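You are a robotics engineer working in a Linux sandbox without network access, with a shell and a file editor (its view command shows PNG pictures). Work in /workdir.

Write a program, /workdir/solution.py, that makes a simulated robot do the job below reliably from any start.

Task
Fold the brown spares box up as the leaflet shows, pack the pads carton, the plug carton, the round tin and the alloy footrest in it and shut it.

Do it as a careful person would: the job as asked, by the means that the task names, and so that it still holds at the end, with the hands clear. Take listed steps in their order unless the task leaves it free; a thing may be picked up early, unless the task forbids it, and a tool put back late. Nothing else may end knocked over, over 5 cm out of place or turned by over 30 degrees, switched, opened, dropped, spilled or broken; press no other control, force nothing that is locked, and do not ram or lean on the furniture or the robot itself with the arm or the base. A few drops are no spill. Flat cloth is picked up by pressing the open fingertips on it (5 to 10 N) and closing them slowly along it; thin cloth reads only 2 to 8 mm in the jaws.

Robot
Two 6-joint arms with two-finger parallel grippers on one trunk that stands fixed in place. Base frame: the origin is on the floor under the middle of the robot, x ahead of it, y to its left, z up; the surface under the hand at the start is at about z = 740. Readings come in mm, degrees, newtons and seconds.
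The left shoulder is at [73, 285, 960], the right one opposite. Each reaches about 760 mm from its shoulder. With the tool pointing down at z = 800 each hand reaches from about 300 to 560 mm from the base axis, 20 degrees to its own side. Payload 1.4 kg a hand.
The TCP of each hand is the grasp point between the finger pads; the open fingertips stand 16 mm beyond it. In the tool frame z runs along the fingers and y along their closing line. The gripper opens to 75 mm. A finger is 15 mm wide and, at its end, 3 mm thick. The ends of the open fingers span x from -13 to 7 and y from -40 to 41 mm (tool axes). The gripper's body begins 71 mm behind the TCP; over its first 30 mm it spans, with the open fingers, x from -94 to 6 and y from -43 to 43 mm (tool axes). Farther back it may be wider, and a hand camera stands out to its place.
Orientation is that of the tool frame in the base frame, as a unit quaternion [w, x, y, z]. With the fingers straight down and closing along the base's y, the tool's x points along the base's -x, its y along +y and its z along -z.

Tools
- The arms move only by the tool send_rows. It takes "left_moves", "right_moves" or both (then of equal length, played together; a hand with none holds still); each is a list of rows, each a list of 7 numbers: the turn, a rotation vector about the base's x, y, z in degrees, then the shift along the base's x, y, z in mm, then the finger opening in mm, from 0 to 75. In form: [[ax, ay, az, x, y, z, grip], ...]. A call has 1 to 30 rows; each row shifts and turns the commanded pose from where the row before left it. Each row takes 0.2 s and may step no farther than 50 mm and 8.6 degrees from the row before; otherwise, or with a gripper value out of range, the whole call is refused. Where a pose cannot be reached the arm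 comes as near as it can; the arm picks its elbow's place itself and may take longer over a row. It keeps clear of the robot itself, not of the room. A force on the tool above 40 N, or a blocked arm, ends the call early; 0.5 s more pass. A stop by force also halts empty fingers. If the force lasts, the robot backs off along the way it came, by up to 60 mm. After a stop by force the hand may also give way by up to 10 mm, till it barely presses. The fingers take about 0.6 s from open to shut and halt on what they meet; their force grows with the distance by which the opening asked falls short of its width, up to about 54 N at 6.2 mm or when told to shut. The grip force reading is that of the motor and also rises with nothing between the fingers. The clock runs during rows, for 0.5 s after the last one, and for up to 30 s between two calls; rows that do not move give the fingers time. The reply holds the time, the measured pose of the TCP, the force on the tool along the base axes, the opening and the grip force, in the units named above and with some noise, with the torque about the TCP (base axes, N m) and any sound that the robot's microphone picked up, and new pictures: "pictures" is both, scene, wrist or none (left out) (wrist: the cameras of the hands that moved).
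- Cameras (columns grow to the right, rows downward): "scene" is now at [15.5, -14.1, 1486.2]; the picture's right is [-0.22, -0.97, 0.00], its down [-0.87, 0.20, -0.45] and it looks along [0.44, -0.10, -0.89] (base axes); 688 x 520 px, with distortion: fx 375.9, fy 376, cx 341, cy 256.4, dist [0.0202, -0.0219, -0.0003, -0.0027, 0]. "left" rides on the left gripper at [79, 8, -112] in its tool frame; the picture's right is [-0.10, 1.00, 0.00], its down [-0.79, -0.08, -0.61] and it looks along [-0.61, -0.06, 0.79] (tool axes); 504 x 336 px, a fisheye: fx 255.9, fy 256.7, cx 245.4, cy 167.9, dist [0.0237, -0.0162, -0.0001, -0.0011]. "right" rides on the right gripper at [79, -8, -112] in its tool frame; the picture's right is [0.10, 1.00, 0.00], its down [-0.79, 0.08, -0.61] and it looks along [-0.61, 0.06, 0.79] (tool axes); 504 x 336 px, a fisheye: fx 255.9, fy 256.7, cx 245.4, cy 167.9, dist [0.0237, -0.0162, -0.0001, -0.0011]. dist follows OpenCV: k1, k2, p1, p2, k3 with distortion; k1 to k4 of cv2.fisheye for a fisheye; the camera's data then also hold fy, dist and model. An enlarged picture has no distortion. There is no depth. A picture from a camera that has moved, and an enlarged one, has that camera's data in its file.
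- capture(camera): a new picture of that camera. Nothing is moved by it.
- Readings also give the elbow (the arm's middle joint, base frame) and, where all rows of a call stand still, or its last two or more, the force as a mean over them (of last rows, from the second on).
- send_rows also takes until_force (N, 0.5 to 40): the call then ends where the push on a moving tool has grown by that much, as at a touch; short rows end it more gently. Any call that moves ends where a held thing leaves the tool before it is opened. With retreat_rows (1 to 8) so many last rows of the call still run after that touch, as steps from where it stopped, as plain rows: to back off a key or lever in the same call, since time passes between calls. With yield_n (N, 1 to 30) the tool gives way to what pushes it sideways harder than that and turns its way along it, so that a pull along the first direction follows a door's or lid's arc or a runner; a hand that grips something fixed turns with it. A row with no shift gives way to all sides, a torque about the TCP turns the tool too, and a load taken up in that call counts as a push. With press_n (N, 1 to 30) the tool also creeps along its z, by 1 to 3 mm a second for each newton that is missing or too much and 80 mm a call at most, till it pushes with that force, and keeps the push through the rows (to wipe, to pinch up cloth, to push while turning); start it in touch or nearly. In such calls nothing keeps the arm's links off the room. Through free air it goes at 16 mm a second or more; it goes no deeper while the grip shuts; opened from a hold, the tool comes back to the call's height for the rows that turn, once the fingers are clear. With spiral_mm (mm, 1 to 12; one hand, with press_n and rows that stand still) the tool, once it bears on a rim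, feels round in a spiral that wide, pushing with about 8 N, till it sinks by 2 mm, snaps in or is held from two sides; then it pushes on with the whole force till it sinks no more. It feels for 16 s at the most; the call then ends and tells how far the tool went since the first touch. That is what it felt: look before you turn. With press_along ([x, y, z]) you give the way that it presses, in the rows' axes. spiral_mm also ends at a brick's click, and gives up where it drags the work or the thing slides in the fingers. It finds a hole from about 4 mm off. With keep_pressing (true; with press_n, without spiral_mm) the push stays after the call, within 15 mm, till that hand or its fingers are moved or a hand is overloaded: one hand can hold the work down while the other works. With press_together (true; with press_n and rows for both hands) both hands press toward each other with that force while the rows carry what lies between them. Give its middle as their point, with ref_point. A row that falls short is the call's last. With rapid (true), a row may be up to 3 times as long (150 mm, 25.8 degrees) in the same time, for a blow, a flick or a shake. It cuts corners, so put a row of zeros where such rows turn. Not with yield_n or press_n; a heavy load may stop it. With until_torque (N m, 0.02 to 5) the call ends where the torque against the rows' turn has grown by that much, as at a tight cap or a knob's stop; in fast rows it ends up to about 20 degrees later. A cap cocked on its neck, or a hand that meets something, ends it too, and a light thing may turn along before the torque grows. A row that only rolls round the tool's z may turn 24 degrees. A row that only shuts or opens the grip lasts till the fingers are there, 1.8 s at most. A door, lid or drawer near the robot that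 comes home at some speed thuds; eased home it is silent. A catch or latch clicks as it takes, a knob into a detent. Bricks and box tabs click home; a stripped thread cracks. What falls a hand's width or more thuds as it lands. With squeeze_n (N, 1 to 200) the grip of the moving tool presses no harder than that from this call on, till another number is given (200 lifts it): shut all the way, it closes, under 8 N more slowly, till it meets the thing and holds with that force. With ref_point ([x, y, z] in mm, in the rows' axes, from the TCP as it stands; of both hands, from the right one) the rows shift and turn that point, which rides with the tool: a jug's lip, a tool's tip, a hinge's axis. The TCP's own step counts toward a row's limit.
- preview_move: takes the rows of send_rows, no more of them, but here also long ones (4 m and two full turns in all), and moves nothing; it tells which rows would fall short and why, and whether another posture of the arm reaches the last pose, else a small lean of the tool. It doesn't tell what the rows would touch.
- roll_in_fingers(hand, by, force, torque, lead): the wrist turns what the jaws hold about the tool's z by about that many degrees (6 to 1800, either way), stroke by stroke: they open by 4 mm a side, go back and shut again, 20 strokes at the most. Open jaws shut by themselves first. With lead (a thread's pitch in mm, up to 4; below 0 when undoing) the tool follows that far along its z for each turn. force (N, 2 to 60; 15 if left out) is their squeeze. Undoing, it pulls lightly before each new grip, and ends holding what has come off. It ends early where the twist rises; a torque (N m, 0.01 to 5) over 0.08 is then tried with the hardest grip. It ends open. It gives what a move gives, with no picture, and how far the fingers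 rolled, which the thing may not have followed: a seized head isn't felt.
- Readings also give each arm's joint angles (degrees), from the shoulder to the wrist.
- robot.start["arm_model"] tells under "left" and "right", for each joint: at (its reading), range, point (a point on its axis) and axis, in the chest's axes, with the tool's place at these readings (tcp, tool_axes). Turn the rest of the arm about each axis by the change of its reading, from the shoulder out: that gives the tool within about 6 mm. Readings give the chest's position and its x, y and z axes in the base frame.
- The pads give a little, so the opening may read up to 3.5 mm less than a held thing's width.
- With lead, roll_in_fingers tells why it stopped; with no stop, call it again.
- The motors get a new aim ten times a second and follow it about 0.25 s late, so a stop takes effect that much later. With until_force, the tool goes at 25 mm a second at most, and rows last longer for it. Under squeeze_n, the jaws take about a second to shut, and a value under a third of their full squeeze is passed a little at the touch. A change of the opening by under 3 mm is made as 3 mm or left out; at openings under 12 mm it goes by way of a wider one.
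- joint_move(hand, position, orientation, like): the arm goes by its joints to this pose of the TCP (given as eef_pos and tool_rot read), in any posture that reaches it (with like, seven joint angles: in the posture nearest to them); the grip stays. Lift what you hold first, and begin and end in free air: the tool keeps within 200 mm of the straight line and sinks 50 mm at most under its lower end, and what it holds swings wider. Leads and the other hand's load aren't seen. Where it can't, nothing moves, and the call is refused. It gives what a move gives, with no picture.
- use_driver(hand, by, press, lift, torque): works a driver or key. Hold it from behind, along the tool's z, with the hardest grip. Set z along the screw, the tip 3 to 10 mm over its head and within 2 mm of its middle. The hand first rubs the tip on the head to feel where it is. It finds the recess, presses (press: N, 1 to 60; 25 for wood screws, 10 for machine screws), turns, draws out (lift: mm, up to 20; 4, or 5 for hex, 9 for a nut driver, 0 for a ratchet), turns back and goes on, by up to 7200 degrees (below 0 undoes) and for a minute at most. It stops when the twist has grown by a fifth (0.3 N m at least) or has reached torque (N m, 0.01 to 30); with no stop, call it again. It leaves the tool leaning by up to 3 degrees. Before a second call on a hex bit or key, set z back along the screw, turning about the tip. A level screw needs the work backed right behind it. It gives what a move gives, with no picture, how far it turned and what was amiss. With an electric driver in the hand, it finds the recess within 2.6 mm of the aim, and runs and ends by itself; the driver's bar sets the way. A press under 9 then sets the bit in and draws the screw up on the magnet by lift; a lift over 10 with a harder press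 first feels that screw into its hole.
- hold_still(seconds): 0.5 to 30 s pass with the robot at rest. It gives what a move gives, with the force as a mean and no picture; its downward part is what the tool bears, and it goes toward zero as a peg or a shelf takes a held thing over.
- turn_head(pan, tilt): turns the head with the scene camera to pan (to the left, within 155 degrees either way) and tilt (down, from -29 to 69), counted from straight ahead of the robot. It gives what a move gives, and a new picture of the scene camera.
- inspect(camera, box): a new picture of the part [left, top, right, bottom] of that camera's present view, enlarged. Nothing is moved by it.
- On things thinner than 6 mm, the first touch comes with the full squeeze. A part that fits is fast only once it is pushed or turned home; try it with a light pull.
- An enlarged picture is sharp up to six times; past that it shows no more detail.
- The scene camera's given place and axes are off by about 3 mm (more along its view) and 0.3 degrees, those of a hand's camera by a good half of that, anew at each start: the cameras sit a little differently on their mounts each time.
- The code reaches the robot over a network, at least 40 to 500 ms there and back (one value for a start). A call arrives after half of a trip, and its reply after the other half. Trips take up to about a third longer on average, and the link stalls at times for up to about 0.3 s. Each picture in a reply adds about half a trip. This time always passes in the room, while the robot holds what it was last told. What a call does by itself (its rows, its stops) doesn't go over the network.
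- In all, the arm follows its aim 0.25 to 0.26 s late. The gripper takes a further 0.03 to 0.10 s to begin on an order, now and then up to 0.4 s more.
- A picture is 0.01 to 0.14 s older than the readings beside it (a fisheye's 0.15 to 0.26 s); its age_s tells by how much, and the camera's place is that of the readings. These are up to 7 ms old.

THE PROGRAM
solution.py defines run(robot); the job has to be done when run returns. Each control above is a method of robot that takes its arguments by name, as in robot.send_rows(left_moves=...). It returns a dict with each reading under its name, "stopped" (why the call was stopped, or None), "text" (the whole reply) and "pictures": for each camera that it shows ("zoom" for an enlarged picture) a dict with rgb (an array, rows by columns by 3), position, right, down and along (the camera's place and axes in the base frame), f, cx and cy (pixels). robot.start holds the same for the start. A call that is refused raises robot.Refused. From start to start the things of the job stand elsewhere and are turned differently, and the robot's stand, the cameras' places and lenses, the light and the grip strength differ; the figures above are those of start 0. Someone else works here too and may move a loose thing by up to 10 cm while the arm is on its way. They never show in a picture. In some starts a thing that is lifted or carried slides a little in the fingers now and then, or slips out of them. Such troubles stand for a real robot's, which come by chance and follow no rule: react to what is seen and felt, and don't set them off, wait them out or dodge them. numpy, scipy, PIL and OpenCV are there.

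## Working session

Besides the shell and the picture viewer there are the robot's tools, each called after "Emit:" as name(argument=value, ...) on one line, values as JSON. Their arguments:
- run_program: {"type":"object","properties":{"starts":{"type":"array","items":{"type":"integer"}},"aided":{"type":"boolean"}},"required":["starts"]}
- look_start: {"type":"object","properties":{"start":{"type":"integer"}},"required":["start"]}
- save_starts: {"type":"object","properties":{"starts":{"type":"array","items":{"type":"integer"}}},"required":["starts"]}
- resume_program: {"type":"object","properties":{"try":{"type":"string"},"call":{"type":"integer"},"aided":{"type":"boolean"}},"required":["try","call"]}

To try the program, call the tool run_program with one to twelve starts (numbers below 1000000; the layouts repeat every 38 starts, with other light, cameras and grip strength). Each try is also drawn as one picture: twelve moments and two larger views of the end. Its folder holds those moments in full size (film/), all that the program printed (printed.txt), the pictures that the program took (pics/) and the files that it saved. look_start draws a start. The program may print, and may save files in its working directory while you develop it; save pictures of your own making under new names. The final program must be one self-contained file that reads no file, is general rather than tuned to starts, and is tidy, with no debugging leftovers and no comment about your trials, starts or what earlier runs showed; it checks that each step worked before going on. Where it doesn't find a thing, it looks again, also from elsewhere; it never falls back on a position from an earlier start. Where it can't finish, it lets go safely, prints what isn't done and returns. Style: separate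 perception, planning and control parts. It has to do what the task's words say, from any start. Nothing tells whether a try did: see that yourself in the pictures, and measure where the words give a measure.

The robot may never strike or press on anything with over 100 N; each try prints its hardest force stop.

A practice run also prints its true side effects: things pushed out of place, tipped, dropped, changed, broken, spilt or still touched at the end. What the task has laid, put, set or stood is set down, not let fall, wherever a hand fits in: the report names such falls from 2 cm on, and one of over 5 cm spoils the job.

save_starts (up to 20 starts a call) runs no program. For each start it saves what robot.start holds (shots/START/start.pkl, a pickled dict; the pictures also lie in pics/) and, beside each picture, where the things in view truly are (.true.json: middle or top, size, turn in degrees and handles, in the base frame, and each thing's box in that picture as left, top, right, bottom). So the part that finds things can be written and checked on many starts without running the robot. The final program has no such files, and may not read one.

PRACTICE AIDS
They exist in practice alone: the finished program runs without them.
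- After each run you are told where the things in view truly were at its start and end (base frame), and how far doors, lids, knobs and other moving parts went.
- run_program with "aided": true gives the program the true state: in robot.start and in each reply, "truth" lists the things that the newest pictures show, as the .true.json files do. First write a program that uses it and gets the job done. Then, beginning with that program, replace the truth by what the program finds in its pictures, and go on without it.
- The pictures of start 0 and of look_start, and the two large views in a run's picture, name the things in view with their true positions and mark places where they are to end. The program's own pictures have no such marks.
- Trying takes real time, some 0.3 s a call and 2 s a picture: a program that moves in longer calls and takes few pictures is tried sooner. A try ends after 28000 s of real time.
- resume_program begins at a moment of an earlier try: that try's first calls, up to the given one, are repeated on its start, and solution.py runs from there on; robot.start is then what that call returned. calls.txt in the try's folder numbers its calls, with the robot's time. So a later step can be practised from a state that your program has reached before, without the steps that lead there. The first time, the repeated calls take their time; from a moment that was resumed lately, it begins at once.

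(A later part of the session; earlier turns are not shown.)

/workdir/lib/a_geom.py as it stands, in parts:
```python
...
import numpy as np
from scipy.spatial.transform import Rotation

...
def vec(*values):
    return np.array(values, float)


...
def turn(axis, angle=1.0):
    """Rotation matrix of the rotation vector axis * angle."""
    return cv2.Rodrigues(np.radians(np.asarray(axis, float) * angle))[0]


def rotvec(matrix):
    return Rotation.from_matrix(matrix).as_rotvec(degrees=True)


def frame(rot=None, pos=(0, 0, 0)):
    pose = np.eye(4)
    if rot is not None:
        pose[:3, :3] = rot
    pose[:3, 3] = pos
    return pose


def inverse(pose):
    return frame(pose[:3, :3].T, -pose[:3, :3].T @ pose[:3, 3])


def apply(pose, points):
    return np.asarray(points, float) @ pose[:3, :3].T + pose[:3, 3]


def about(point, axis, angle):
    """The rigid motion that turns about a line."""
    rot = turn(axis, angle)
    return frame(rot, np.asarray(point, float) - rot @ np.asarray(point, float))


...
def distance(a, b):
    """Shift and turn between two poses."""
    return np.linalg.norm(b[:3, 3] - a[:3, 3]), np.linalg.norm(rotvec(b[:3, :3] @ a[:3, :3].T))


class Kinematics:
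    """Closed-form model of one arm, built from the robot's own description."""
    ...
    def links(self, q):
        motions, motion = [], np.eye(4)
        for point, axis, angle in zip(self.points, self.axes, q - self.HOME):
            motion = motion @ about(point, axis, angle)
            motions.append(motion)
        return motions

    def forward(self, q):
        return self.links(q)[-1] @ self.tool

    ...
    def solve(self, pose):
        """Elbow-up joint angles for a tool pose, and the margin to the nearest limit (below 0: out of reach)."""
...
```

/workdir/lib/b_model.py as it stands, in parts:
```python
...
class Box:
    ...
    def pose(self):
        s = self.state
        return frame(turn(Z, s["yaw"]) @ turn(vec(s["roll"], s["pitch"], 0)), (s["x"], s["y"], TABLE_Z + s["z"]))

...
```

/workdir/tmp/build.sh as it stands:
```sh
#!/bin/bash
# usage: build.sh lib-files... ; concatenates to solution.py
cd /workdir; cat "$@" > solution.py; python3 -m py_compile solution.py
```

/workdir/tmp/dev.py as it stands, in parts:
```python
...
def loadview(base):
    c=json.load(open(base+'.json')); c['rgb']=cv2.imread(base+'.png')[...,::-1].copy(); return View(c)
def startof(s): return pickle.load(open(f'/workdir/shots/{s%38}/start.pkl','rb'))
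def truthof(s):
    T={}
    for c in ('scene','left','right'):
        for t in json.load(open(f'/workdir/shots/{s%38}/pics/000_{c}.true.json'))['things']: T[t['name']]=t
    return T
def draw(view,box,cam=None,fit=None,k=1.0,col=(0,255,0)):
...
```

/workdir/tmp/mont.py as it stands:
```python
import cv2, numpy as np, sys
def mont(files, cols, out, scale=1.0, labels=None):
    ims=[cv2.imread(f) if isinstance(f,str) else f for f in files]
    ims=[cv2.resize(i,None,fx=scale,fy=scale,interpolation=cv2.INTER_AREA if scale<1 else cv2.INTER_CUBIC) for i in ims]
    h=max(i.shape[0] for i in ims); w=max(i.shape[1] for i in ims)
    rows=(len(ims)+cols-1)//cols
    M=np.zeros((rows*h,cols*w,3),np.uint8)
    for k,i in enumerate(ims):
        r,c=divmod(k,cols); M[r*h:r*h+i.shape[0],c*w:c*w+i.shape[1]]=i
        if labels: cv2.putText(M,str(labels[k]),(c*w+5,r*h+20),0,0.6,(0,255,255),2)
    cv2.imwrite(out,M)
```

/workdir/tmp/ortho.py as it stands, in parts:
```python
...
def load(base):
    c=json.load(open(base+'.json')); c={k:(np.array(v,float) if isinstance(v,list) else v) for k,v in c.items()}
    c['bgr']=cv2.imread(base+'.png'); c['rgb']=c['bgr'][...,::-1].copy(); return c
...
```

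Emit:
run_program(starts=[31,35], aided=true)

```text
start 31: the program ran to its end; ended at 198 s after 54 calls; force stops 0; side effects: none; picture: runs/006_start31/film.png
truly, at the start (base frame, mm): brown spares box middle [432.0, 77.0, 741.0], turned -3.0 degrees; pads carton middle [396.0, -259.0, 750.0], turned 18.0 degrees; brown spares box inside top [432.0, 79.0, 743.0], turned -3.0 degrees; plug carton middle [460.0, -370.0, 750.0], turned -86.0 degrees; round tin middle [233.0, -145.0, 750.0], turned 157.0 degrees; alloy footrest middle [436.0, -174.0, 750.0], turned -15.0 degrees; brown spares box left side middle [314.0, 84.0, 741.0], turned to 0.0 degrees (shut 90.0, open 0.0); brown spares box left front ear middle [308.0, -29.0, 741.0], turned to -0.0 degrees (shut 90.0, open 0.0); brown spares box left back ear middle [320.0, 196.0, 741.0], turned to 0.0 degrees (shut 90.0, open 0.0); brown spares box front wall middle [426.0, -36.0, 741.0], turned to -0.0 degrees (shut 90.0, open 0.0); brown spares box wall top middle [424.0, -66.0, 741.0], turned to -0.0 degrees (shut 90.0, open 0.0); brown spares box inner wall middle [423.0, -95.0, 741.0], turned to -0.0 degrees (shut 90.0, open 0.0); brown spares box back wall middle [438.0, 191.0, 741.0], turned to -0.0 degrees (shut 90.0, open 0.0); brown spares box left lid wing middle [336.0, 308.0, 741.0], turned to 0.0 degrees (shut 90.0, open 0.0); brown spares box right side middle [550.0, 71.0, 741.0], turned to 0.0 degrees (shut 90.0, open 0.0); brown spares box right front ear middle [544.0, -41.0, 741.0], turned to -0.0 degrees (shut 90.0, open 0.0)
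truly, at the end (base frame, mm): brown spares box middle [432.0, 77.0, 741.0], turned -3.0 degrees; pads carton middle [396.0, -259.0, 750.0], turned 18.0 degrees; brown spares box inside top [432.0, 79.0, 743.0], turned -3.0 degrees; plug carton middle [460.0, -370.0, 750.0], turned -86.0 degrees; round tin middle [233.0, -145.0, 750.0], turned 157.0 degrees; alloy footrest middle [436.0, -174.0, 750.0], turned -15.0 degrees; brown spares box left lid wing middle [336.0, 308.0, 741.0], turned to 0.0 degrees (shut 90.0, open 0.0); brown spares box lid flap middle [449.0, 402.0, 741.0], turned to 0.0 degrees (shut 90.0, open 0.0); brown spares box lid middle [444.0, 298.0, 741.0], turned to 0.0 degrees (shut 90.0, open 0.0); brown spares box left back ear middle [320.0, 196.0, 741.0], turned to 0.0 degrees (shut 90.0, open 0.0)
truly, parts that move: brown spares box left side turns from 90 (shut) to 0 (open) degrees: 0 at the start, 0 to 0 on the way, 0 at the end; brown spares box left front ear turns from 90 (shut) to 0 (open) degrees: -0 at the start, -0 to -0 on the way, -0 at the end; brown spares box left back ear turns from 90 (shut) to 0 (open) degrees: 0 at the start, 0 to 0 on the way, 0 at the end; brown spares box front wall turns from 90 (shut) to 0 (open) degrees: -0 at the start, -0 to -0 on the way, -0 at the end; brown spares box wall top turns from 90 (shut) to 0 (open) degrees: -0 at the start, -0 to -0 on the way, -0 at the end; brown spares box inner wall turns from 90 (shut) to 0 (open) degrees: -0 at the start, -0 to -0 on the way, -0 at the end; brown spares box back wall turns from 90 (shut) to 0 (open) degrees: -0 at the start, -0 to -0 on the way, -0 at the end; brown spares box left lid wing turns from 90 (shut) to 0 (open) degrees: 0 at the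 start, 0 to 0 on the way, 0 at the end
17.83820224709393, 5.787094672828175, 93.82803432324606, 30.752676948857292], "q": [43.8, 23.4, 0.0, 117.5, 4.8, 93.6, 30.2], "p": [362.7, 6.8, 829.5], "rot": [0.253, -0.104, 0.949, 0.154], "f": [3.9, 5.9, -1.8], "cam": [248.1, -48.5, 879.0], "stop": null}
LOG {"h": "right", "q0": [43.42545542634696, 21.9077871280803, 117.83820224709393, 5.787094672828175, 93.82803432324606, 30.752676948857292], "qc": [29.52198003049682, 58.30561121872847, 51.088940751738875, 72.44256622948942, 67.7042449752571, -76.93518097002341], "q": [29.9, 56.4, 0.0, 53.2, 71.0, 67.1, -76.3], "p": [461.3, -39.7, 836.7], "rot": [-0.073, 0.783, -0.59, -0.184], "f": [-12.0, -5.0, -0.3], "cam": [511.4, -145.6, 909.1], "stop": null}
LOG {"h": "right", "q0": [29.52198003049682, 58.30561121872847, 51.088940751738875, 72.44256622948942, 67.7042449752571, -76.93518097002341], "qc": [33.88077183698604, 50.19094112838947, 62.92861539055709, 71.61979995642562, 98.60355547986647, -2.8806084118888386], "q": [33.6, 50.5, 0.0, 64.3, 70.8, 98.1, -3.3], "p": [411.3, -97.8, 847.0], "rot": [-0.028, -0.318, 0.944, -0.081], "f": [-1.8, -4.7, -1.4], "cam": [354.4, -132.0, 966.4], "stop": null}
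LOG {"h": "right", "q0": [33.88077183698604, 50.19094112838947, 62.92861539055709, 71.61979995642562, 98.60355547986647, -2.8806084118888386], "qc": [30.15028452638602, 33.11601824227751, 89.15084037035226, 64.9950181556533, 85.33920353737332, 65.2882385034168], "q": [30.7, 34.6, 0.0, 88.6, 65.6, 85.9, 64.8], "p": [337.4, -75.5, 862.1], "rot": [-0.078, 0.295, 0.952, -0.033], "f": [6.4, 3.8, -0.6], "cam": [288.5, -35.4, 983.1], "stop": null}
LOG {"h": "right", "q0": [30.15028452638602, 33.11601824227751, 89.15084037035226, 64.9950181556533, 85.33920353737332, 65.2882385034168], "qc": [38.23632981704572, 34.64666378696428, 92.63776779406496, 32.96870715249776, 100.9291966635578, 1.5832920476502121], "q": [38.1, 35.1, 0.0, 92.5, 33.5, 100.6, 2.4], "p": [422.6, -52.5, 835.0], "rot": [0.185, -0.287, 0.94, -0.029], "f": [5.4, 2.8, 0.2], "cam": [326.0, -108.2, 913.9], "stop": null}
LOG {"h": "right", "q0": [38.23632981704572, 34.64666378696428, 92.63776779406496, 32.96870715249776, 100.9291966635578, 1.5832920476502121], "qc": [47.939793245318114, 36.1580162944065, 90.18207321808785, 61.39073084112576, 100.77133590127193, 16.014617809870934], "q": [48.0, 35.2, 0.0, 90.9, 60.8, 101.2, 16.0], "p": [299.4, -64.6, 846.9], "rot": [0.002, -0.279, 0.953, -0.115], "f": [-4.5, -7.1, -0.9], "cam": [230.5, -88.7, 962.3], "stop": null}

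start 35: the program ran to its end; ended at 175 s after 54 calls; force stops 0; side effects: none; picture: runs/006_start35/film.png
truly, at the start (base frame, mm): brown spares box middle [431.0, 122.0, 741.0], turned 14.0 degrees; pads carton middle [466.0, -210.0, 750.0], turned 160.0 degrees; brown spares box inside top [431.0, 124.0, 743.0], turned 14.0 degrees; plug carton middle [563.0, -105.0, 750.0], turned 70.0 degrees; round tin middle [528.0, -387.0, 750.0], turned -56.0 degrees; alloy footrest middle [329.0, -354.0, 750.0], turned -101.0 degrees; brown spares box left side middle [316.0, 94.0, 741.0], turned to 0.0 degrees (shut 90.0, open 0.0); brown spares box left front ear middle [343.0, -15.0, 741.0], turned to -0.0 degrees (shut 90.0, open 0.0); brown spares box left back ear middle [289.0, 203.0, 741.0], turned to 0.0 degrees (shut 90.0, open 0.0); brown spares box front wall middle [458.0, 12.0, 741.0], turned to -0.0 degrees (shut 90.0, open 0.0); brown spares box wall top middle [465.0, -17.0, 741.0], turned to -0.0 degrees (shut 90.0, open 0.0); brown spares box back wall middle [404.0, 232.0, 741.0], turned to -0.0 degrees (shut 90.0, open 0.0); brown spares box inner wall middle [472.0, -45.0, 741.0], turned to -0.0 degrees (shut 90.0, open 0.0); brown spares box right side middle [546.0, 151.0, 741.0], turned to 0.0 degrees (shut 90.0, open 0.0); brown spares box left lid wing middle [273.0, 315.0, 741.0], turned to 0.0 degrees (shut 90.0, open 0.0); brown spares box right front ear middle [573.0, 42.0, 741.0], turned to -0.0 degrees (shut 90.0, open 0.0)
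truly, at the end (base frame, mm): brown spares box middle [431.0, 122.0, 741.0], turned 14.0 degrees; pads carton middle [466.0, -210.0, 750.0], turned 160.0 degrees; brown spares box inside top [431.0, 124.0, 743.0], turned 14.0 degrees; plug carton middle [563.0, -105.0, 750.0], turned 70.0 degrees; round tin middle [528.0, -387.0, 750.0], turned -56.0 degrees; alloy footrest middle [329.0, -354.0, 750.0], turned -101.0 degrees; brown spares box lid flap middle [353.0, 438.0, 741.0], turned to 0.0 degrees (shut 90.0, open 0.0); brown spares box left lid wing middle [273.0, 315.0, 741.0], turned to 0.0 degrees (shut 90.0, open 0.0); brown spares box lid middle [378.0, 337.0, 741.0], turned to 0.0 degrees (shut 90.0, open 0.0); brown spares box right lid wing middle [481.0, 366.0, 741.0], turned to 0.0 degrees (shut 90.0, open 0.0); brown spares box left back ear middle [289.0, 203.0, 741.0], turned to 0.0 degrees (shut 90.0, open 0.0); brown spares box back wall middle [404.0, 232.0, 741.0], turned to -0.0 degrees (shut 90.0, open 0.0)
truly, parts that move: brown spares box left side turns from 90 (shut) to 0 (open) degrees: 0 at the start, 0 to 0 on the way, 0 at the end; brown spares box left front ear turns from 90 (shut) to 0 (open) degrees: -0 at the start, -0 to -0 on the way, -0 at the end; brown spares box left back ear turns from 90 (shut) to 0 (open) degrees: 0 at the start, 0 to 0 on the way, 0 at the end; brown spares box front wall turns from 90 (shut) to 0 (open) degrees: -0 at the start, -0 to -0 on the way, -0 at the end; brown spares box wall top turns from 90 (shut) to 0 (open) degrees: -0 at the start, -0 to -0 on the way, -0 at the end; brown spares box back wall turns from 90 (shut) to 0 (open) degrees: -0 at the start, -0 to -0 on the way, -0 at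 the end; brown spares box inner wall turns from 90 (shut) to 0 (open) degrees: -0 at the start, -0 to -0 on the way, -0 at the end; brown spares box right side turns from 90 (shut) to 0 (open) degrees: 0 at the start, 0 to 0 on the way, 0 at the end
87891, 5.755841526322627, 93.85262225488655, 30.788579128837487], "q": [43.7, 23.1, 0.0, 117.7, 4.6, 93.3, 30.3], "p": [362.5, 7.0, 831.1], "rot": [0.254, -0.103, 0.949, 0.157], "f": [3.7, 4.4, -2.2], "cam": [246.1, -49.2, 880.2], "stop": null}
LOG {"h": "right", "q0": [43.4689036809633, 21.942438894535385, 117.8372082187891, 5.755841526322627, 93.85262225488655, 30.788579128837487], "qc": [29.552040596883323, 58.30289469138358, 51.154783146081414, 72.36712022614091, 67.70328451580906, -76.90270789001283], "q": [29.9, 56.5, 0.0, 52.9, 71.4, 67.1, -76.2], "p": [460.9, -39.9, 837.6], "rot": [-0.072, 0.783, -0.59, -0.185], "f": [-11.6, -4.7, -1.6], "cam": [509.2, -146.3, 910.0], "stop": null}
LOG {"h": "right", "q0": [29.552040596883323, 58.30289469138358, 51.154783146081414, 72.36712022614091, 67.70328451580906, -76.90270789001283], "qc": [33.920573263749404, 50.223193800860294, 62.93241023077712, 71.58975258931574, 98.60026488636288, -2.840491989905062], "q": [33.8, 50.2, 0.0, 64.3, 70.8, 97.9, -3.4], "p": [410.3, -96.2, 848.8], "rot": [-0.027, -0.321, 0.943, -0.079], "f": [-4.1, -3.9, -2.4], "cam": [351.4, -131.4, 968.0], "stop": null}
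LOG {"h": "right", "q0": [33.920573263749404, 50.223193800860294, 62.93241023077712, 71.58975258931574, 98.60026488636288, -2.840491989905062], "qc": [30.19078230461966, 33.15163512827641, 89.1505362975024, 64.95642837949953, 85.33408558061352, 65.32854501712902], "q": [30.5, 34.7, 0.0, 88.1, 65.9, 86.1, 64.8], "p": [339.0, -76.4, 862.8], "rot": [-0.076, 0.296, 0.951, -0.033], "f": [5.7, 4.9, -0.1], "cam": [288.4, -36.0, 983.7], "stop": null}
LOG {"h": "right", "q0": [30.19078230461966, 33.15163512827641, 89.1505362975024, 64.95642837949953, 85.33408558061352, 65.32854501712902], "qc": [38.2781758657906, 34.677585816224955, 92.64422764580353, 32.938935717096314, 100.94333237029481, 1.6234067890601906], "q": [38.1, 35.1, 0.0, 92.3, 33.6, 100.3, 2.2], "p": [422.8, -51.1, 836.2], "rot": [0.186, -0.288, 0.939, -0.027], "f": [5.2, 3.8, 0.5], "cam": [324.9, -107.7, 914.7], "stop": null}
LOG {"h": "right", "q0": [38.2781758657906, 34.677585816224955, 92.64422764580353, 32.938935717096314, 100.94333237029481, 1.6234067890601906], "qc": [47.979007468515526, 36.20601693557413, 90.16124545880486, 61.37094841769783, 100.76605832777521, 16.054171841196926], "q": [48.1, 35.1, 0.0, 91.2, 60.6, 101.2, 15.8], "p": [298.6, -65.5, 846.2], "rot": [0.0, -0.282, 0.952, -0.115], "f": [-2.7, -3.9, -0.9], "cam": [228.1, -90.2, 961.8], "stop": null}
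```

```bash
cd /workdir; sed -i 's/^from scipy.spatial.transform import Rotation/from scipy.spatial import ConvexHull\nfrom scipy.spatial.transform import Rotation/' lib/a_geom.py
cat >> lib/a_geom.py <<'E'


def corners(xs, ys, zs):
    return [(x, y, z) for x in xs for y in ys for z in zs]


def hand_parts(opening):
    """The hand as convex point sets in the tool frame: two fingers, body, wrist, camera."""
    fingers = []
    for s in (-1, 1):
        inner = s * opening / 2
        fingers.append(corners((-3, 6), (inner, inner + 3 * s), (16,))
                       + corners((-60, 8), (inner, inner + 22 * s), (-55,))
                       + corners((-92, 8), (inner, inner + 22 * s), (-71,)))
    return [np.array(part, float) for part in fingers + [
        corners((-94, 8), (-52, 52), (-66, -101)),
        corners((-78, -10), (-34, 34), (-101, -200)),
        corners((68, 102), (-22, 22), (-108, -142))]]


def hidden_by(hulls, points, eye, margin):
    """Which points lie behind any of the convex point sets, as seen from the eye."""
    hidden = np.zeros(len(points), bool)
    for hull in hulls:
        planes = ConvexHull(hull).equations
        start = planes[:, :3] @ eye + planes[:, 3] - margin
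        rate = (points - eye) @ planes[:, :3].T
        share = -start / np.where(np.abs(rate) < 1e-9, 1e-9, rate)
        enter = np.where(rate < 0, share, 0).max(1)
        leave = np.where(rate >= 0, share, 1).min(1)
        hidden |= enter < np.minimum(leave, 1)
    return hidden
E
cat > tmp/an_cal.py <<'E'
import sys; sys.path.insert(0,'/workdir/tmp')
from dev import *
np.set_printoptions(linewidth=200,suppress=True,precision=1)
out=[]
for s in (31,35):
    run=f'/workdir/runs/006_start{s}'
    d=startof(s)
    logs=[json.loads(l[4:]) for l in open(run+'/printed.txt') if l.startswith('LOG')]
    z=loadview(glob.glob(run+'/pics/*zoom.png')[0][:-4])
    T=truthof(s)['brown spares box']
    b=Box(*T['centre'][:2],T['yaw'])
    f=Fit(z,b,dict(x=10,y=10,yaw=3,z=5,roll=.3,pitch=.3)).run(14); print(s,{k:round(f.box[k],2) for k in f.names},f.support,f.errors)
    b=Box(*T['centre'][:2],f.box['yaw'])
    ims=[draw(z,f.box,fit=f,k=0.73)]
    for h in ('left','right'):
        K=Kinematics(d['arm_model'][h],vec(*d['chest position']))
        pics=sorted(glob.glob(run+f'/pics/*_{h}.png'))[1:]
        dq=np.zeros(6)
        for l,p in zip([l for l in logs if l['h']==h],pics):
            v=loadview(p[:-4]); w,x,y,zz=l['rot']; R=frame(Rotation.from_quat([x,y,zz,w]).as_matrix(),l['p'])
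            mount=inverse(R)@v.given; q=K.solve(R)[0]
            v.pose=K.forward(q+dq)@mount
            hulls=[apply(v.pose@inverse(mount),P) for P in hand_parts(75)[:3]]
            f=Fit(v,b,camera=(8,3),blocked=lambda P,e:hidden_by([apply(frame(pos=e-v.pose[:3,3]),H) for H in hulls],P,e,3)).run(24)
            Tt=f.camera@inverse(mount); e=K.solve(Tt)[0]-q
            if f.support>0.7: dq=0.5*(dq+e)
            print(h[0],q.round(),'lag',q-l['qc'],'dir',np.sign(np.array(l['qc'])-l['q0']).astype(int),'dq',e,'dp',Tt[:3,3]-R[:3,3],round(f.support,2),f.count,f.errors[:3].max().round(1))
            out.append(dict(s=s,h=h,q=q,qc=np.array(l['qc']),q0=np.array(l['q0']),e=e,T=Tt,R=R,sup=f.support,n=f.count,err=f.errors,f=l['f']))
            if len(ims)<12: ims.append(draw(v,b,f.camera,f))
    mont(ims,4,f'/workdir/tmp/m{s}.png')
pickle.dump(out,open('/workdir/tmp/cal.pkl','wb'))
E
python3 tmp/an_cal.py | head -46
```

```text
31 {'x': np.float64(430.86), 'y': np.float64(83.91), 'yaw': np.float64(-2.87), 'z': np.float64(6.96), 'roll': np.float64(0.2), 'pitch': np.float64(-0.17)} 1.0 [0.2 0.1 0.  0.5 0.1 0.1]
l [ -6.   4. 142.   2.  79. -15.] lag [ 0.3 -0.2 -0.7  1.5  0.7  0.9] dir [-1 -1  1 -1 -1 -1] dq [ 0.6 -3.4  3.  -2.7  1.2  3.2] dp [-2.6 -2.4  6.9] 0.89 237 0.4
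l [  3.  12. 128.  36.  71. -24.] lag [-0.4 -0.7  0.5 -0.3  0.4  0.2] dir [ 1  1 -1  1 -1 -1] dq [ 0.6 -3.   3.1 -3.8  1.2  3.6] dp [-0.1 -1.8  1. ] 0.99 299 0.4
l [ 42.  23. 105.  52.  89.  69.] lag [-0.2 -1.1  0.8 -0.7 -0.5 -0.8] dir [ 1  1 -1  1  1  1] dq [ 1.1 -1.7  2.1 -3.5  1.3  3.5] dp [ 2.4 -7.  -0.3] 1.0 205 1.1
l [-1. 54. 60. 70. 74. 64.] lag [ 0.1 -1.1  0.2 -0.3  0.7 -0.3] dir [-1  1 -1  1 -1 -1] dq [ 0.2 -3.5  6.  -5.7  0.7  2.9] dp [ 2.  -0.6 -0.2] 1.0 177 1.6
l [ 42.  28. 104.  25.  94.  63.] lag [ 0.1  1.4 -0.4  0.4 -0.7 -0.2] dir [ 1 -1  1 -1  1 -1] dq [ 1.2 -1.6  2.4 -3.3  1.8  3.3] dp [-0.4 -6.2  4.1] 1.0 218 0.6
l [34. 35. 85. 49. 90. 38.] lag [ 0.1 -1.   0.7 -0.7  0.2  0.5] dir [-1  1 -1  1 -1 -1] dq [ 1.1 -1.8  2.6 -3.6  1.7  3.6] dp [ 1.5 -7.3  1.7] 1.0 205 1.0
l [ 65.  33.  94.  35. 109. -25.] lag [-0.5 -0.4 -1.1  1.1 -1.   0.4] dir [ 1 -1  1 -1  1 -1] dq [ 1.1 -0.4  1.2 -2.8  2.1  3.7] dp [-2.6 -5.8  0.1] 1.0 127 2.7
l [ 11.  46.  71.  67. 103. -37.] lag [-0.2 -0.9 -0.1 -0.2 -0.3  0.2] dir [-1  1 -1  1 -1 -1] dq [ 0.6 -2.9  4.5 -4.5  0.8  3.3] dp [-1.2 -3.6  1. ] 1.0 225 1.1
l [ 20.  46.  68.  65.  93. -43.] lag [-0.1  0.3  0.3  1.   0.3  0.4] dir [ 1 -1 -1 -1 -1 -1] dq [ 0.6 -3.1  4.9 -4.7  1.4  3.5] dp [-1.7 -2.4  2. ] 1.0 200 1.3
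l [43. 60. 46. 67. 98. -5.] lag [-0.4 -0.9  0.2 -0.6 -1.  -1.3] dir [ 1  1 -1  1  1  1] dq [ 0.9 -2.9  5.5 -5.1  1.6  3.4] dp [-1.3 -6.2 -0.2] 1.0 174 1.3
l [  7.  27. 101.  49.  88. -19.] lag [-0.1  1.6 -1.1 -0.   0.2  0.4] dir [-1 -1  1 -1 -1 -1] dq [ 0.7 -2.8  3.6 -4.   1.1  3.3] dp [-0.8 -3.5  1. ] 0.98 275 0.6
l [ 3. 28. 99. 29. 93. 63.] lag [-0.4 -0.4 -0.5  0.4 -0.5 -0.7] dir [-1  1 -1 -1  1  1] dq [ 0.5 -2.8  3.8 -3.9  1.3  3.1] dp [ 0.3 -0.9  6.3] 1.0 108 2.4
l [ 23.  33.  98.  40.  75. -59.] lag [-0.5  0.1 -0.8  0.4 -0.4  0.4] dir [ 1  1 -1  1 -1 -1] dq [ 0.7 -2.1  2.8 -3.6  1.7  3.6] dp [ 0.3 -1.4  3.5] 0.99 181 1.4
l [ 18.   9. 135.  15.  94. -50.] lag [-0.2  1.9 -1.6  1.1 -1.  -1.2] dir [-1 -1  1 -1  1  1] dq [ 1.4 -2.7  2.7 -2.9  1.5  3.5] dp [-3.3 -4.5  5.3] 0.97 191 0.8
l [15. 43. 84. 29. 67. 27.] lag [ 0.  -0.4 -0.5  1.3  0.1 -1. ] dir [-1  1 -1  1 -1  1] dq [ 0.7 -2.4  3.6 -3.6  1.6  2.8] dp [-1.3 -3.4  4.1] 1.0 147 1.4
l [ 6. 31. 99. 50. 84. 61.] lag [ 0.2  1.5 -1.  -0.8 -0.5 -0.5] dir [-1 -1  1  1  1  1] dq [ 0.6 -3.4  4.9 -5.3  0.8  3. ] dp [ 0.2 -2.5  0.2] 1.0 130 1.5
l [ 45.  29. 113.  36. 114. -18.] lag [-0.5  1.6 -1.2  0.9 -1.   0.2] dir [ 1 -1  1 -1  1 -1] dq [ 1.1 -1.3  1.8 -2.5  1.4  4. ] dp [-2.3 -5.   0.6] 0.99 141 0.9
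l [ 19.  27. 111.  15.  63. -38.] lag [-0.1 -0.3 -0.4  1.3  0.4  0.3] dir [-1 -1 -1 -1 -1 -1] dq [ 1.  -2.7  3.6 -4.   2.2  3.4] dp [-3.8 -1.6  4.8] 0.97 222 1.0
l [ 11.  17. 125.  31.  83.  -7.] lag [ 0.4  1.7 -1.2 -0.7 -0.7 -0.7] dir [-1 -1  1  1  1  1] dq [ 1.  -2.6  3.  -3.7  1.1  3.4] dp [-0.1 -4.5  1.5] 0.97 297 0.4
l [ 18.  50.  65.  67. 103. -31.] lag [-0.1 -0.3 -0.9  0.5 -1.   0.6] dir [ 1  1 -1  1  1 -1] dq [ 0.6 -3.1  4.9 -4.8  1.   3.6] dp [-1.3 -3.8  1.2] 1.0 210 1.3
l [ 39.  -2. 146.  16.  80. -57.] lag [-0.6  1.3 -1.5  1.4  0.4  0.2] dir [ 1 -1  1 -1 -1 -1] dq [ 1.8 -2.1  1.7 -2.8  2.6  4.4] dp [-0.2 -3.4  4. ] 0.96 183 1.6
l [ 21.  33. 101.  24. 117. -61.] lag [ 0.3 -0.4 -0.3 -0.2 -1.   0.6] dir [-1  1 -1  1  1 -1] dq [ 1.1 -1.9  3.2 -3.9  1.6  3.6] dp [-4.8 -4.8  3.9] 1.0 86 4.6
r [ 20.   3. 135.  28.  82.  62.] lag [ 0.5  0.9 -0.5  0.7  0.7 -0.4] dir [-1 -1  1 -1 -1  1] dq [-0.8  1.3 -0.7  1.1 -0.9  0.7] dp [-0.8 -1.3 -2.5] 0.98 185 1.0
r [ 51.  40.  85.  52. 113.  71.] lag [-0.1 -1.1  1.1 -0.5 -0.8 -0.4] dir [ 1  1 -1  1  1  1] dq [-1.4  0.6  0.4 -0.  -0.7  0.3] dp [ 3.8 -8.5 -6. ] 0.98 188 0.8
r [ 12.  27. 114.   8.  74.  19.] lag [ 0.2 -1.2  1.4  0.3  1.   0.7] dir [-1 -1  1 -1 -1 -1] dq [-0.8  1.2 -1.6  2.  -1.5  0.9] dp [ 0.5 -1.6 -1.7] 0.99 195 1.5
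r [ 40.  31. 106.  17.  75. -66.] lag [-0.3 -1.1  0.9 -1.  -0.6  0.6] dir [ 1  1 -1  1  1 -1] dq [-1.3  0.8 -0.5  1.7 -1.3  0.3] dp [-0.  -8.7 -6. ] 0.99 273 0.5
r [ 51.  46.  74.  38. 113.  57.] lag [-0.  -1.2  0.9 -0.6 -0.1 -0.2] dir [ 1  1 -1  1  1  1] dq [-1.5  0.9 -0.1  0.5 -1.1 -0.1] dp [ 5.1 -9.5 -8.1] 0.96 203 0.8
r [ 52.  29. 101.  40.  95.  -9.] lag [-0.1  1.3  0.2 -1.6  0.6  0.6] dir [ 1 -1  1  1 -1 -1] dq [-1.7  0.7  0.1  0.9 -1.   0.3] dp [ 1.7 -9.9 -5. ] 1.0 155 1.1
r [ 28.  19. 121.   9.  83. -15.] lag [ 0.5  1.2 -0.   0.4  1.1  0.6] dir [-1 -1  1 -1 -1 -1] dq [-1.   1.  -0.6  1.3 -1.4  0.4] dp [-1.5 -4.  -5.1] 0.99 310 0.5
r [ 17.  21. 126.  48.  72.  55.] lag [ 0.6 -0.8 -0.1 -1.1  1.1 -0.3] dir [-1  1  1  1 -1  1] dq [-0.8  0.8 -0.9  0.7 -0.5  1. ] dp [ 3.6 -0.2  0.3] 0.99 149 1.6
r [ 32.  28. 100.  64. 110.  71.] lag [-0.1 -1.4  1.4 -1.2 -0.5 -0.5] dir [ 1  1 -1  1  1  1] dq [-1.1  0.6 -0.4  0.5 -0.5  1.1] dp [ 1.6 -3.6 -1.8] 1.0 137 1.2
r [ 59.  35.  88.  60. 101. -42.] lag [-0.1 -1.4  1.8 -0.4  0.7  0.8] dir [ 1  1 -1 -1 -1 -1] dq [-1.4  0.7  0.4  0.5 -0.4  0.9] dp [  2.  -10.   -5.7] 1.0 249 1.1
r [ 32.  27. 105.  26. 109. -12.] lag [ 0.3  1.2 -0.3  0.6 -0.5 -0.6] dir [-1 -1  1 -1  1  1] dq [-1.   0.8 -0.3  0.8 -1.5  0.2] dp [-1.1 -4.  -5.9] 0.99 195 0.7
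r [ 43.  13. 123.  33.  92.  -6.] lag [-0.2  1.3 -0.5 -0.8  0.5 -0.7] dir [ 1 -1  1  1 -1  1] dq [-1.6  0.7  0.3  0.1 -0.9  0.3] dp [ 0.2 -7.3 -4.9] 1.0 100 2.2
r [ 14.  26. 102.  28.  67. -31.] lag [ 0.3 -1.5  1.6 -1.   0.9  0.7] dir [-1  1 -1 -1 -1 -1] dq [-0.6  1.  -1.2  1.8 -1.4  0.9] dp [-1.9 -0.8 -1.5] 0.99 315 0.7
r [ 57.  15. 122.  26.  98. -22.] lag [ 0.2  0.2  0.  -1.2 -0.2 -0.3] dir [ 1 -1  1 -1  1  1] dq [-1.7  0.7  0.2  0.7 -1.2 -0.2] dp [ 1.5 -9.6 -5.9] 1.0 241 0.8
r [ 62.  21. 118.  40. 109. -56.] lag [-0.2 -0.9  1.  -0.9 -0.4  0.7] dir [ 1  1 -1  1  1 -1] dq [-1.8  0.5  0.6  0.3 -0.7  0.3] dp [  2.5 -11.4  -5.3] 1.0 291 0.7
r [ 44.  33. 101.  14.  75. -77.] lag [ 0.2 -1.5  1.9  0.1  0.5  0.6] dir [-1  1 -1 -1 -1 -1] dq [-1.1  1.  -0.7  2.1 -1.2  0.1] dp [-0.4 -8.1 -8.3] 1.0 246 0.7
r [ 44.  23. 117.   5.  93.  30.] lag [ 0.3  1.5 -0.4 -0.9 -0.3 -0.6] dir [-1 -1  1 -1  1  1] dq [-1.1  0.9 -0.2  1.  -1.4  0. ] dp [-0.2 -5.9 -6.8] 1.0 313 0.3
r [ 30.  56.  53.  71.  67. -76.] lag [ 0.4 -1.9  2.1 -1.4 -0.5  0.7] dir [-1  1 -1  1 -1 -1] dq [-0.7  1.4 -2.1  2.2 -0.8  1. ] dp [-1.  -4.2 -1.7] 0.99 275 0.7
r [34. 50. 64. 71. 98. -3.] lag [-0.3  0.3  1.3 -0.8 -0.5 -0.4] dir [ 1 -1  1 -1  1  1] dq [-1.1  0.9 -0.8  0.7 -0.8  0.9] dp [ 1.2 -4.6 -3.4] 1.0 279 0.9
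r [31. 35. 88. 66. 86. 65.] lag [ 0.5  1.5 -0.7  0.7  0.6 -0.5] dir [-1 -1  1 -1 -1  1] dq [-0.8  0.9 -0.5  0.8 -0.4  0.9] dp [ 1.5 -2.9 -2.2] 1.0 156 1.4
r [ 38.  35.  92.  34. 101.   2.] lag [-0.2  0.4 -0.2  0.6 -0.3  0.7] dir [ 1  1  1 -1  1 -1] dq [-1.4  1.  -0.7  1.2 -1.3  0.6] dp [ 0.8 -7.1 -5.6] 1.0 283 0.6
r [ 48.  35.  91.  61. 101.  16.] lag [ 0.1 -0.9  0.7 -0.6  0.6  0.1] dir [ 1  1 -1  1 -1  1] dq [-1.3  0.6  0.2  0.3 -0.3  0.8] dp [ 2.1 -6.8 -3.5] 1.0 190 1.4
35 {'x': np.float64(428.72), 'y': np.float64(120.11), 'yaw': np.float64(13.57), 'z': np.float64(4.25), 'roll': np.float64(0.17), 'pitch': np.float64(0.05)} 0.9976905311778291 [0.2 0.1 0.  0.4 0.1 0.1]
```

View /workdir/tmp/m31.png

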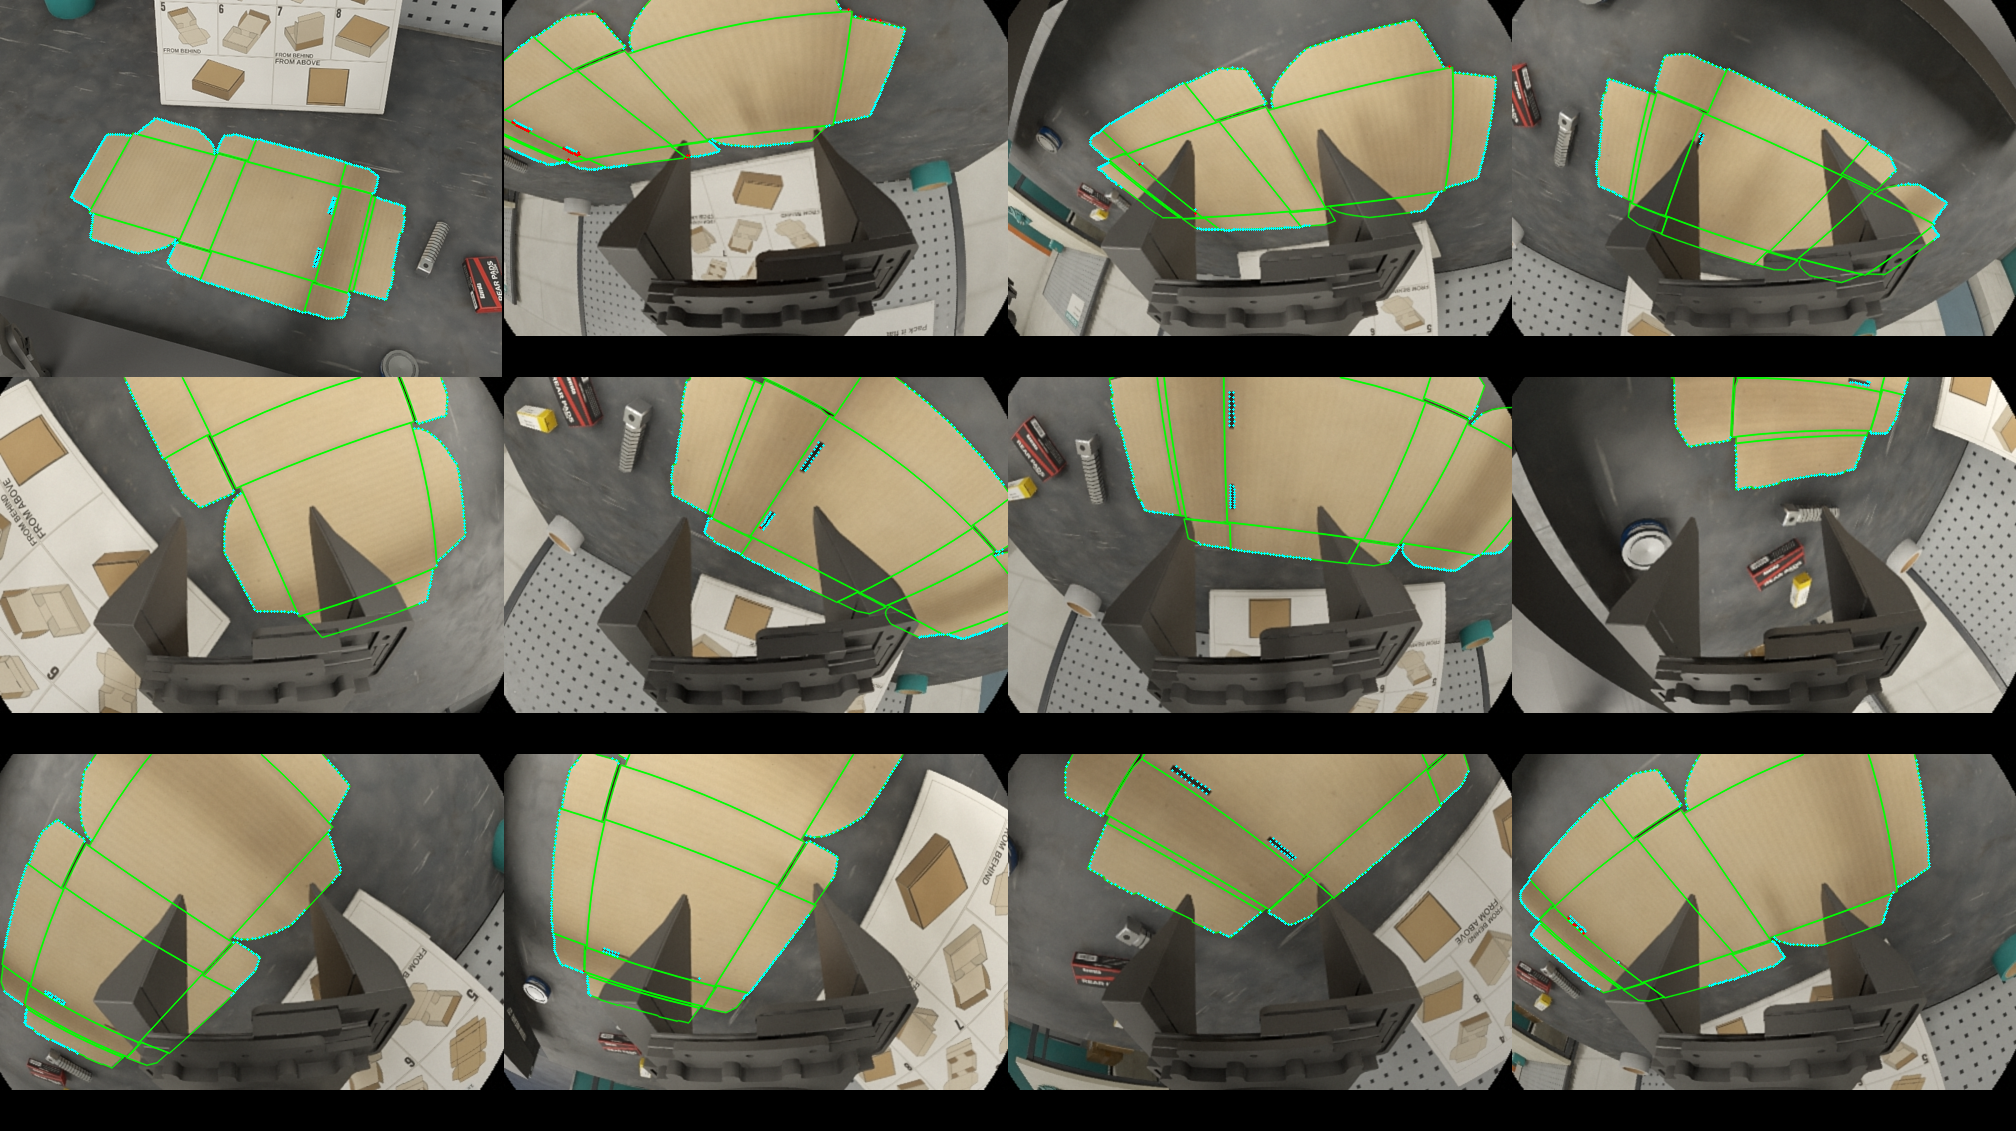

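```bash
cd /workdir; cat > tmp/an_cal2.py <<'E'
import sys; sys.path.insert(0,'/workdir/tmp')
from dev import *
from scipy.optimize import least_squares
np.set_printoptions(linewidth=200,suppress=True,precision=2)
D=pickle.load(open('/workdir/tmp/cal.pkl','rb'))
def grav(K,q):
    Ls=K.links(q); com=[(1,K.points[1]+vec(0,0,132),1.47),(2,K.points[2]+vec(122,0,55),0.98),(3,K.points[3]+vec(50,0,20),0.47),(4,K.wrist,0.4),(5,K.wrist+vec(80,0,-10),0.7)]
    t=np.zeros(6)
    for j in range(6):
        a=Ls[j][:3,:3]@K.axes[j]; p=apply(Ls[j],K.points[j])
        for k,c,m in com:
            if k>=j: t[j]+=a@np.cross(apply(Ls[k],c)-p,vec(0,0,-9.81*m))/1000
    return t
for s in (31,35):
  d=startof(s)
  for h in ('left','right'):
    K=Kinematics(d['arm_model'][h],vec(*d['chest position']))
    S=[x for x in D if x['s']==s and x['h']==h and x['sup']>0.95 and x['err'][:3].max()<1.6]
    for x in S: x['g']=grav(K,x['q'])
    def res(p,use):
        p=p*use; r=[]
        for x in S:
            q=x['q']+p[:6]+p[6:12]*x['g']+p[12:18]*np.sign(x['qc']-x['q0'])
            T=frame(pos=p[24:27])@about(K.base,p[27:30],1)@K.forward(q)@frame(turn(p[21:24]),p[18:21])
            r.append(np.r_[T[:3,3]-x['T'][:3,3],3*rotvec(T[:3,:3]@x['T'][:3,:3].T)])
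        return np.array(r)
    sig=np.r_[[3]*6,[.5]*6,[.3]*6,[3]*3,[1]*3,[3]*3,[1]*3]
    for name,use in (('off',[1,0,0,0,0,0,0]),('off+toolp',[1,0,0,1,0,0,0]),('off+tool',[1,0,0,1,1,0,0]),('off+tool+g',[1,1,0,1,1,0,0]),('off+tool+base',[1,0,0,1,1,1,1]),('off+tool+g+base',[1,1,0,1,1,1,1]),('all',[1]*7)):
        u=np.repeat(use,[6,6,6,3,3,3,3])
        o=least_squares(lambda p:np.r_[res(p,u).ravel(),0.5*p/sig],np.zeros(30))
        print(s,h,len(S),name,res(o.x,u).std(0))
    print('   off',o.x[:6],'g',o.x[6:12],'bl',o.x[12:18],'\n   tool',o.x[18:24],'base',o.x[24:])
E
python3 tmp/an_cal2.py
```

```text
31 left 17 off [1.73 2.07 2.05 1.08 0.88 0.76]
31 left 17 off+toolp [1.75 2.02 1.64 1.07 0.85 0.76]
31 left 17 off+tool [1.71 1.92 1.58 1.19 0.98 0.8 ]
31 left 17 off+tool+g [1.28 1.55 0.85 1.26 0.93 0.73]
31 left 17 off+tool+base [1.09 0.92 0.49 0.76 0.76 0.68]
31 left 17 off+tool+g+base [0.89 0.77 0.4  0.35 0.57 0.66]
31 left 17 all [0.75 0.53 0.34 0.28 0.6  0.32]
   off [-0.11 -0.79  0.86 -2.82  0.9   2.26] g [ 0.    0.1  -0.02  0.59  0.93  0.01] bl [-0.11 -0.02  0.01 -0.04 -0.15 -0.14] 
   tool [ 0.33 -0.04  0.1   0.07  0.13 -0.25] base [-8.5  -3.53 -2.31 -0.18 -1.39  0.01]
31 right 20 off [1.41 2.78 1.38 0.84 1.28 1.05]
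31 right 20 off+toolp [1.53 2.4  1.21 0.88 1.38 1.06]
31 right 20 off+tool [1.5  2.4  1.29 0.74 1.2  1.02]
31 right 20 off+tool+g [1.07 2.11 1.29 0.99 0.58 1.02]
31 right 20 off+tool+base [0.81 0.88 0.54 0.5  0.76 0.66]
31 right 20 off+tool+g+base [0.73 0.77 0.53 0.35 0.45 0.65]
31 right 20 all [0.5  0.46 0.43 0.22 0.47 0.2 ]
   off [-0.38  1.25 -0.11  0.49 -1.62  1.31] g [-0.   -0.01  0.16  0.4   0.24 -0.04] bl [-0.17 -0.03  0.02  0.02 -0.13 -0.1 ] 
   tool [-0.03  0.52  1.97 -0.13 -0.14  0.1 ] base [ 7.07 -2.59  2.04 -0.21 -1.27 -0.04]
35 left 14 off [1.61 1.21 1.85 0.8  0.62 0.64]
35 left 14 off+toolp [1.63 1.22 1.44 0.8  0.62 0.64]
35 left 14 off+tool [1.56 1.16 1.4  0.97 0.63 0.64]
35 left 14 off+tool+g [0.86 0.93 0.95 0.88 0.7  0.65]
35 left 14 off+tool+base [0.8  1.01 0.45 0.48 0.59 0.61]
35 left 14 off+tool+g+base [0.57 0.82 0.36 0.3  0.5  0.6 ]
35 left 14 all [0.46 0.4  0.33 0.25 0.43 0.25]
   off [ 0.1   0.1  -0.14 -1.65 -0.88  0.28] g [-0.    0.05  0.19  0.27  0.46  0.05] bl [-0.14 -0.    0.02 -0.01 -0.14 -0.08] 
   tool [-1.5  -0.3  -1.04  0.04  0.02 -0.01] base [-4.11  2.65 -2.75  0.04 -1.39 -0.01]
35 right 18 off [2.43 2.47 1.82 0.53 0.72 0.8 ]
35 right 18 off+toolp [1.05 1.4  0.99 0.51 0.72 0.82]
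35 right 18 off+tool [1.05 1.4  0.99 0.43 0.62 0.84]
35 right 18 off+tool+g [0.67 1.08 0.94 0.47 0.53 0.85]
35 right 18 off+tool+base [0.87 1.05 0.92 0.46 0.6  0.77]
35 right 18 off+tool+g+base [0.5  0.84 0.91 0.33 0.38 0.74]
35 right 18 all [0.36 0.43 0.66 0.24 0.33 0.29]
   off [-0.57  0.21 -0.21 -0.1  -0.46  2.33] g [0.   0.03 0.13 0.34 0.32 0.07] bl [-0.18 -0.1  -0.02 -0.   -0.11 -0.1 ] 
   tool [ 1.46  0.79 -6.55 -0.02 -0.21  0.19] base [ 0.39  1.4   0.45 -0.14 -0.67 -0.06]
```

```bash
cd /workdir; cat > exp/cal2.py <<'E'

import json
def quatpose(r,h):
    w,x,y,z=r[h+'_tool_rot']; return frame(Rotation.from_quat([x,y,z,w]).as_matrix(),r[h+'_eef_pos'])
DOWN=np.diag([-1.,1,-1])
LOG=open('log.txt','w')
class A:
    def __init__(s,robot,h):
        s.r=robot; s.h=h; s.aim=quatpose(robot.start,h); s.g=75
        s.K=Kinematics(robot.start['arm_model'][h],vec(*robot.start['chest position'])); s.q=s.K.solve(s.aim)[0]
    def goq(s,q,n,hold=2,tag='',**k):
        rows=[]; q0=s.q
        for i in range(1,n+1):
            T=s.K.forward(s.q+(q-s.q)*i/n); rows.append([*rotvec(T[:3,:3]@s.aim[:3,:3].T),*(T[:3,3]-s.aim[:3,3]),s.g]); s.aim=T
        s.q=q
        r=s.r.send_rows(**{s.h+'_moves':rows+[[0]*6+[s.g]]*hold},**k); h=s.h
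        LOG.write(json.dumps(dict(tag=tag,h=h,t=r['t'],q0=q0.tolist(),qc=q.tolist(),q=s.K.solve(quatpose(r,h))[0].tolist(),p=r[h+'_eef_pos'],f=r.get(h+'_mean force',r[h+'_ft_force']),m=r[h+'_moment'],stop=r['stopped']))+'\n'); LOG.flush()
        return r
    def go(s,T,**k):
        d,a=distance(s.aim,T); q=s.K.solve(T)[0]
        return s.goq(q,int(max(d/25,a/6,np.abs(q-s.q).max()/5))+1,**k)
def run(robot):
    rng=np.random.default_rng(1)
    L=A(robot,'left'); R=A(robot,'right')
    park={'left':frame(DOWN,[250,520,1000]),'right':frame(DOWN,[250,-480,1000])}
    L.go(park['left']); R.go(park['right'])
    for a,sg in ((L,1),(R,-1)):
        for p in ([300,150*sg,860],[440,60*sg,830]):
            a.go(frame(turn(Y,-15)@DOWN,p))
            for k in range(4):
                s=rng.choice([-1,1],6) if k%2==0 else -s
                a.goq(a.q+s*vec(3,4,4,4,4,4),4,tag='fr')
            for k in range(8):
                a.goq(a.q-s*vec(.2,.5,.4,.3,.3,.3),1,hold=0,tag='creep')
        a.g=0
        Rm=turn(Z,-30*sg)@turn(Y,-15)@DOWN
        p=vec(400,60,800); a.go(frame(Rm,p))
        for z in (775,765,758,752,746,740,734,728,734,740,746,752,765,790):
            a.go(frame(Rm,[400,60,z]),tag='press')
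        a.go(frame(DOWN,[330,150*sg,950])); a.go(park[a.h])
E
tmp/build.sh lib/a_geom.py exp/cal2.py
```

```text
(no output)
```

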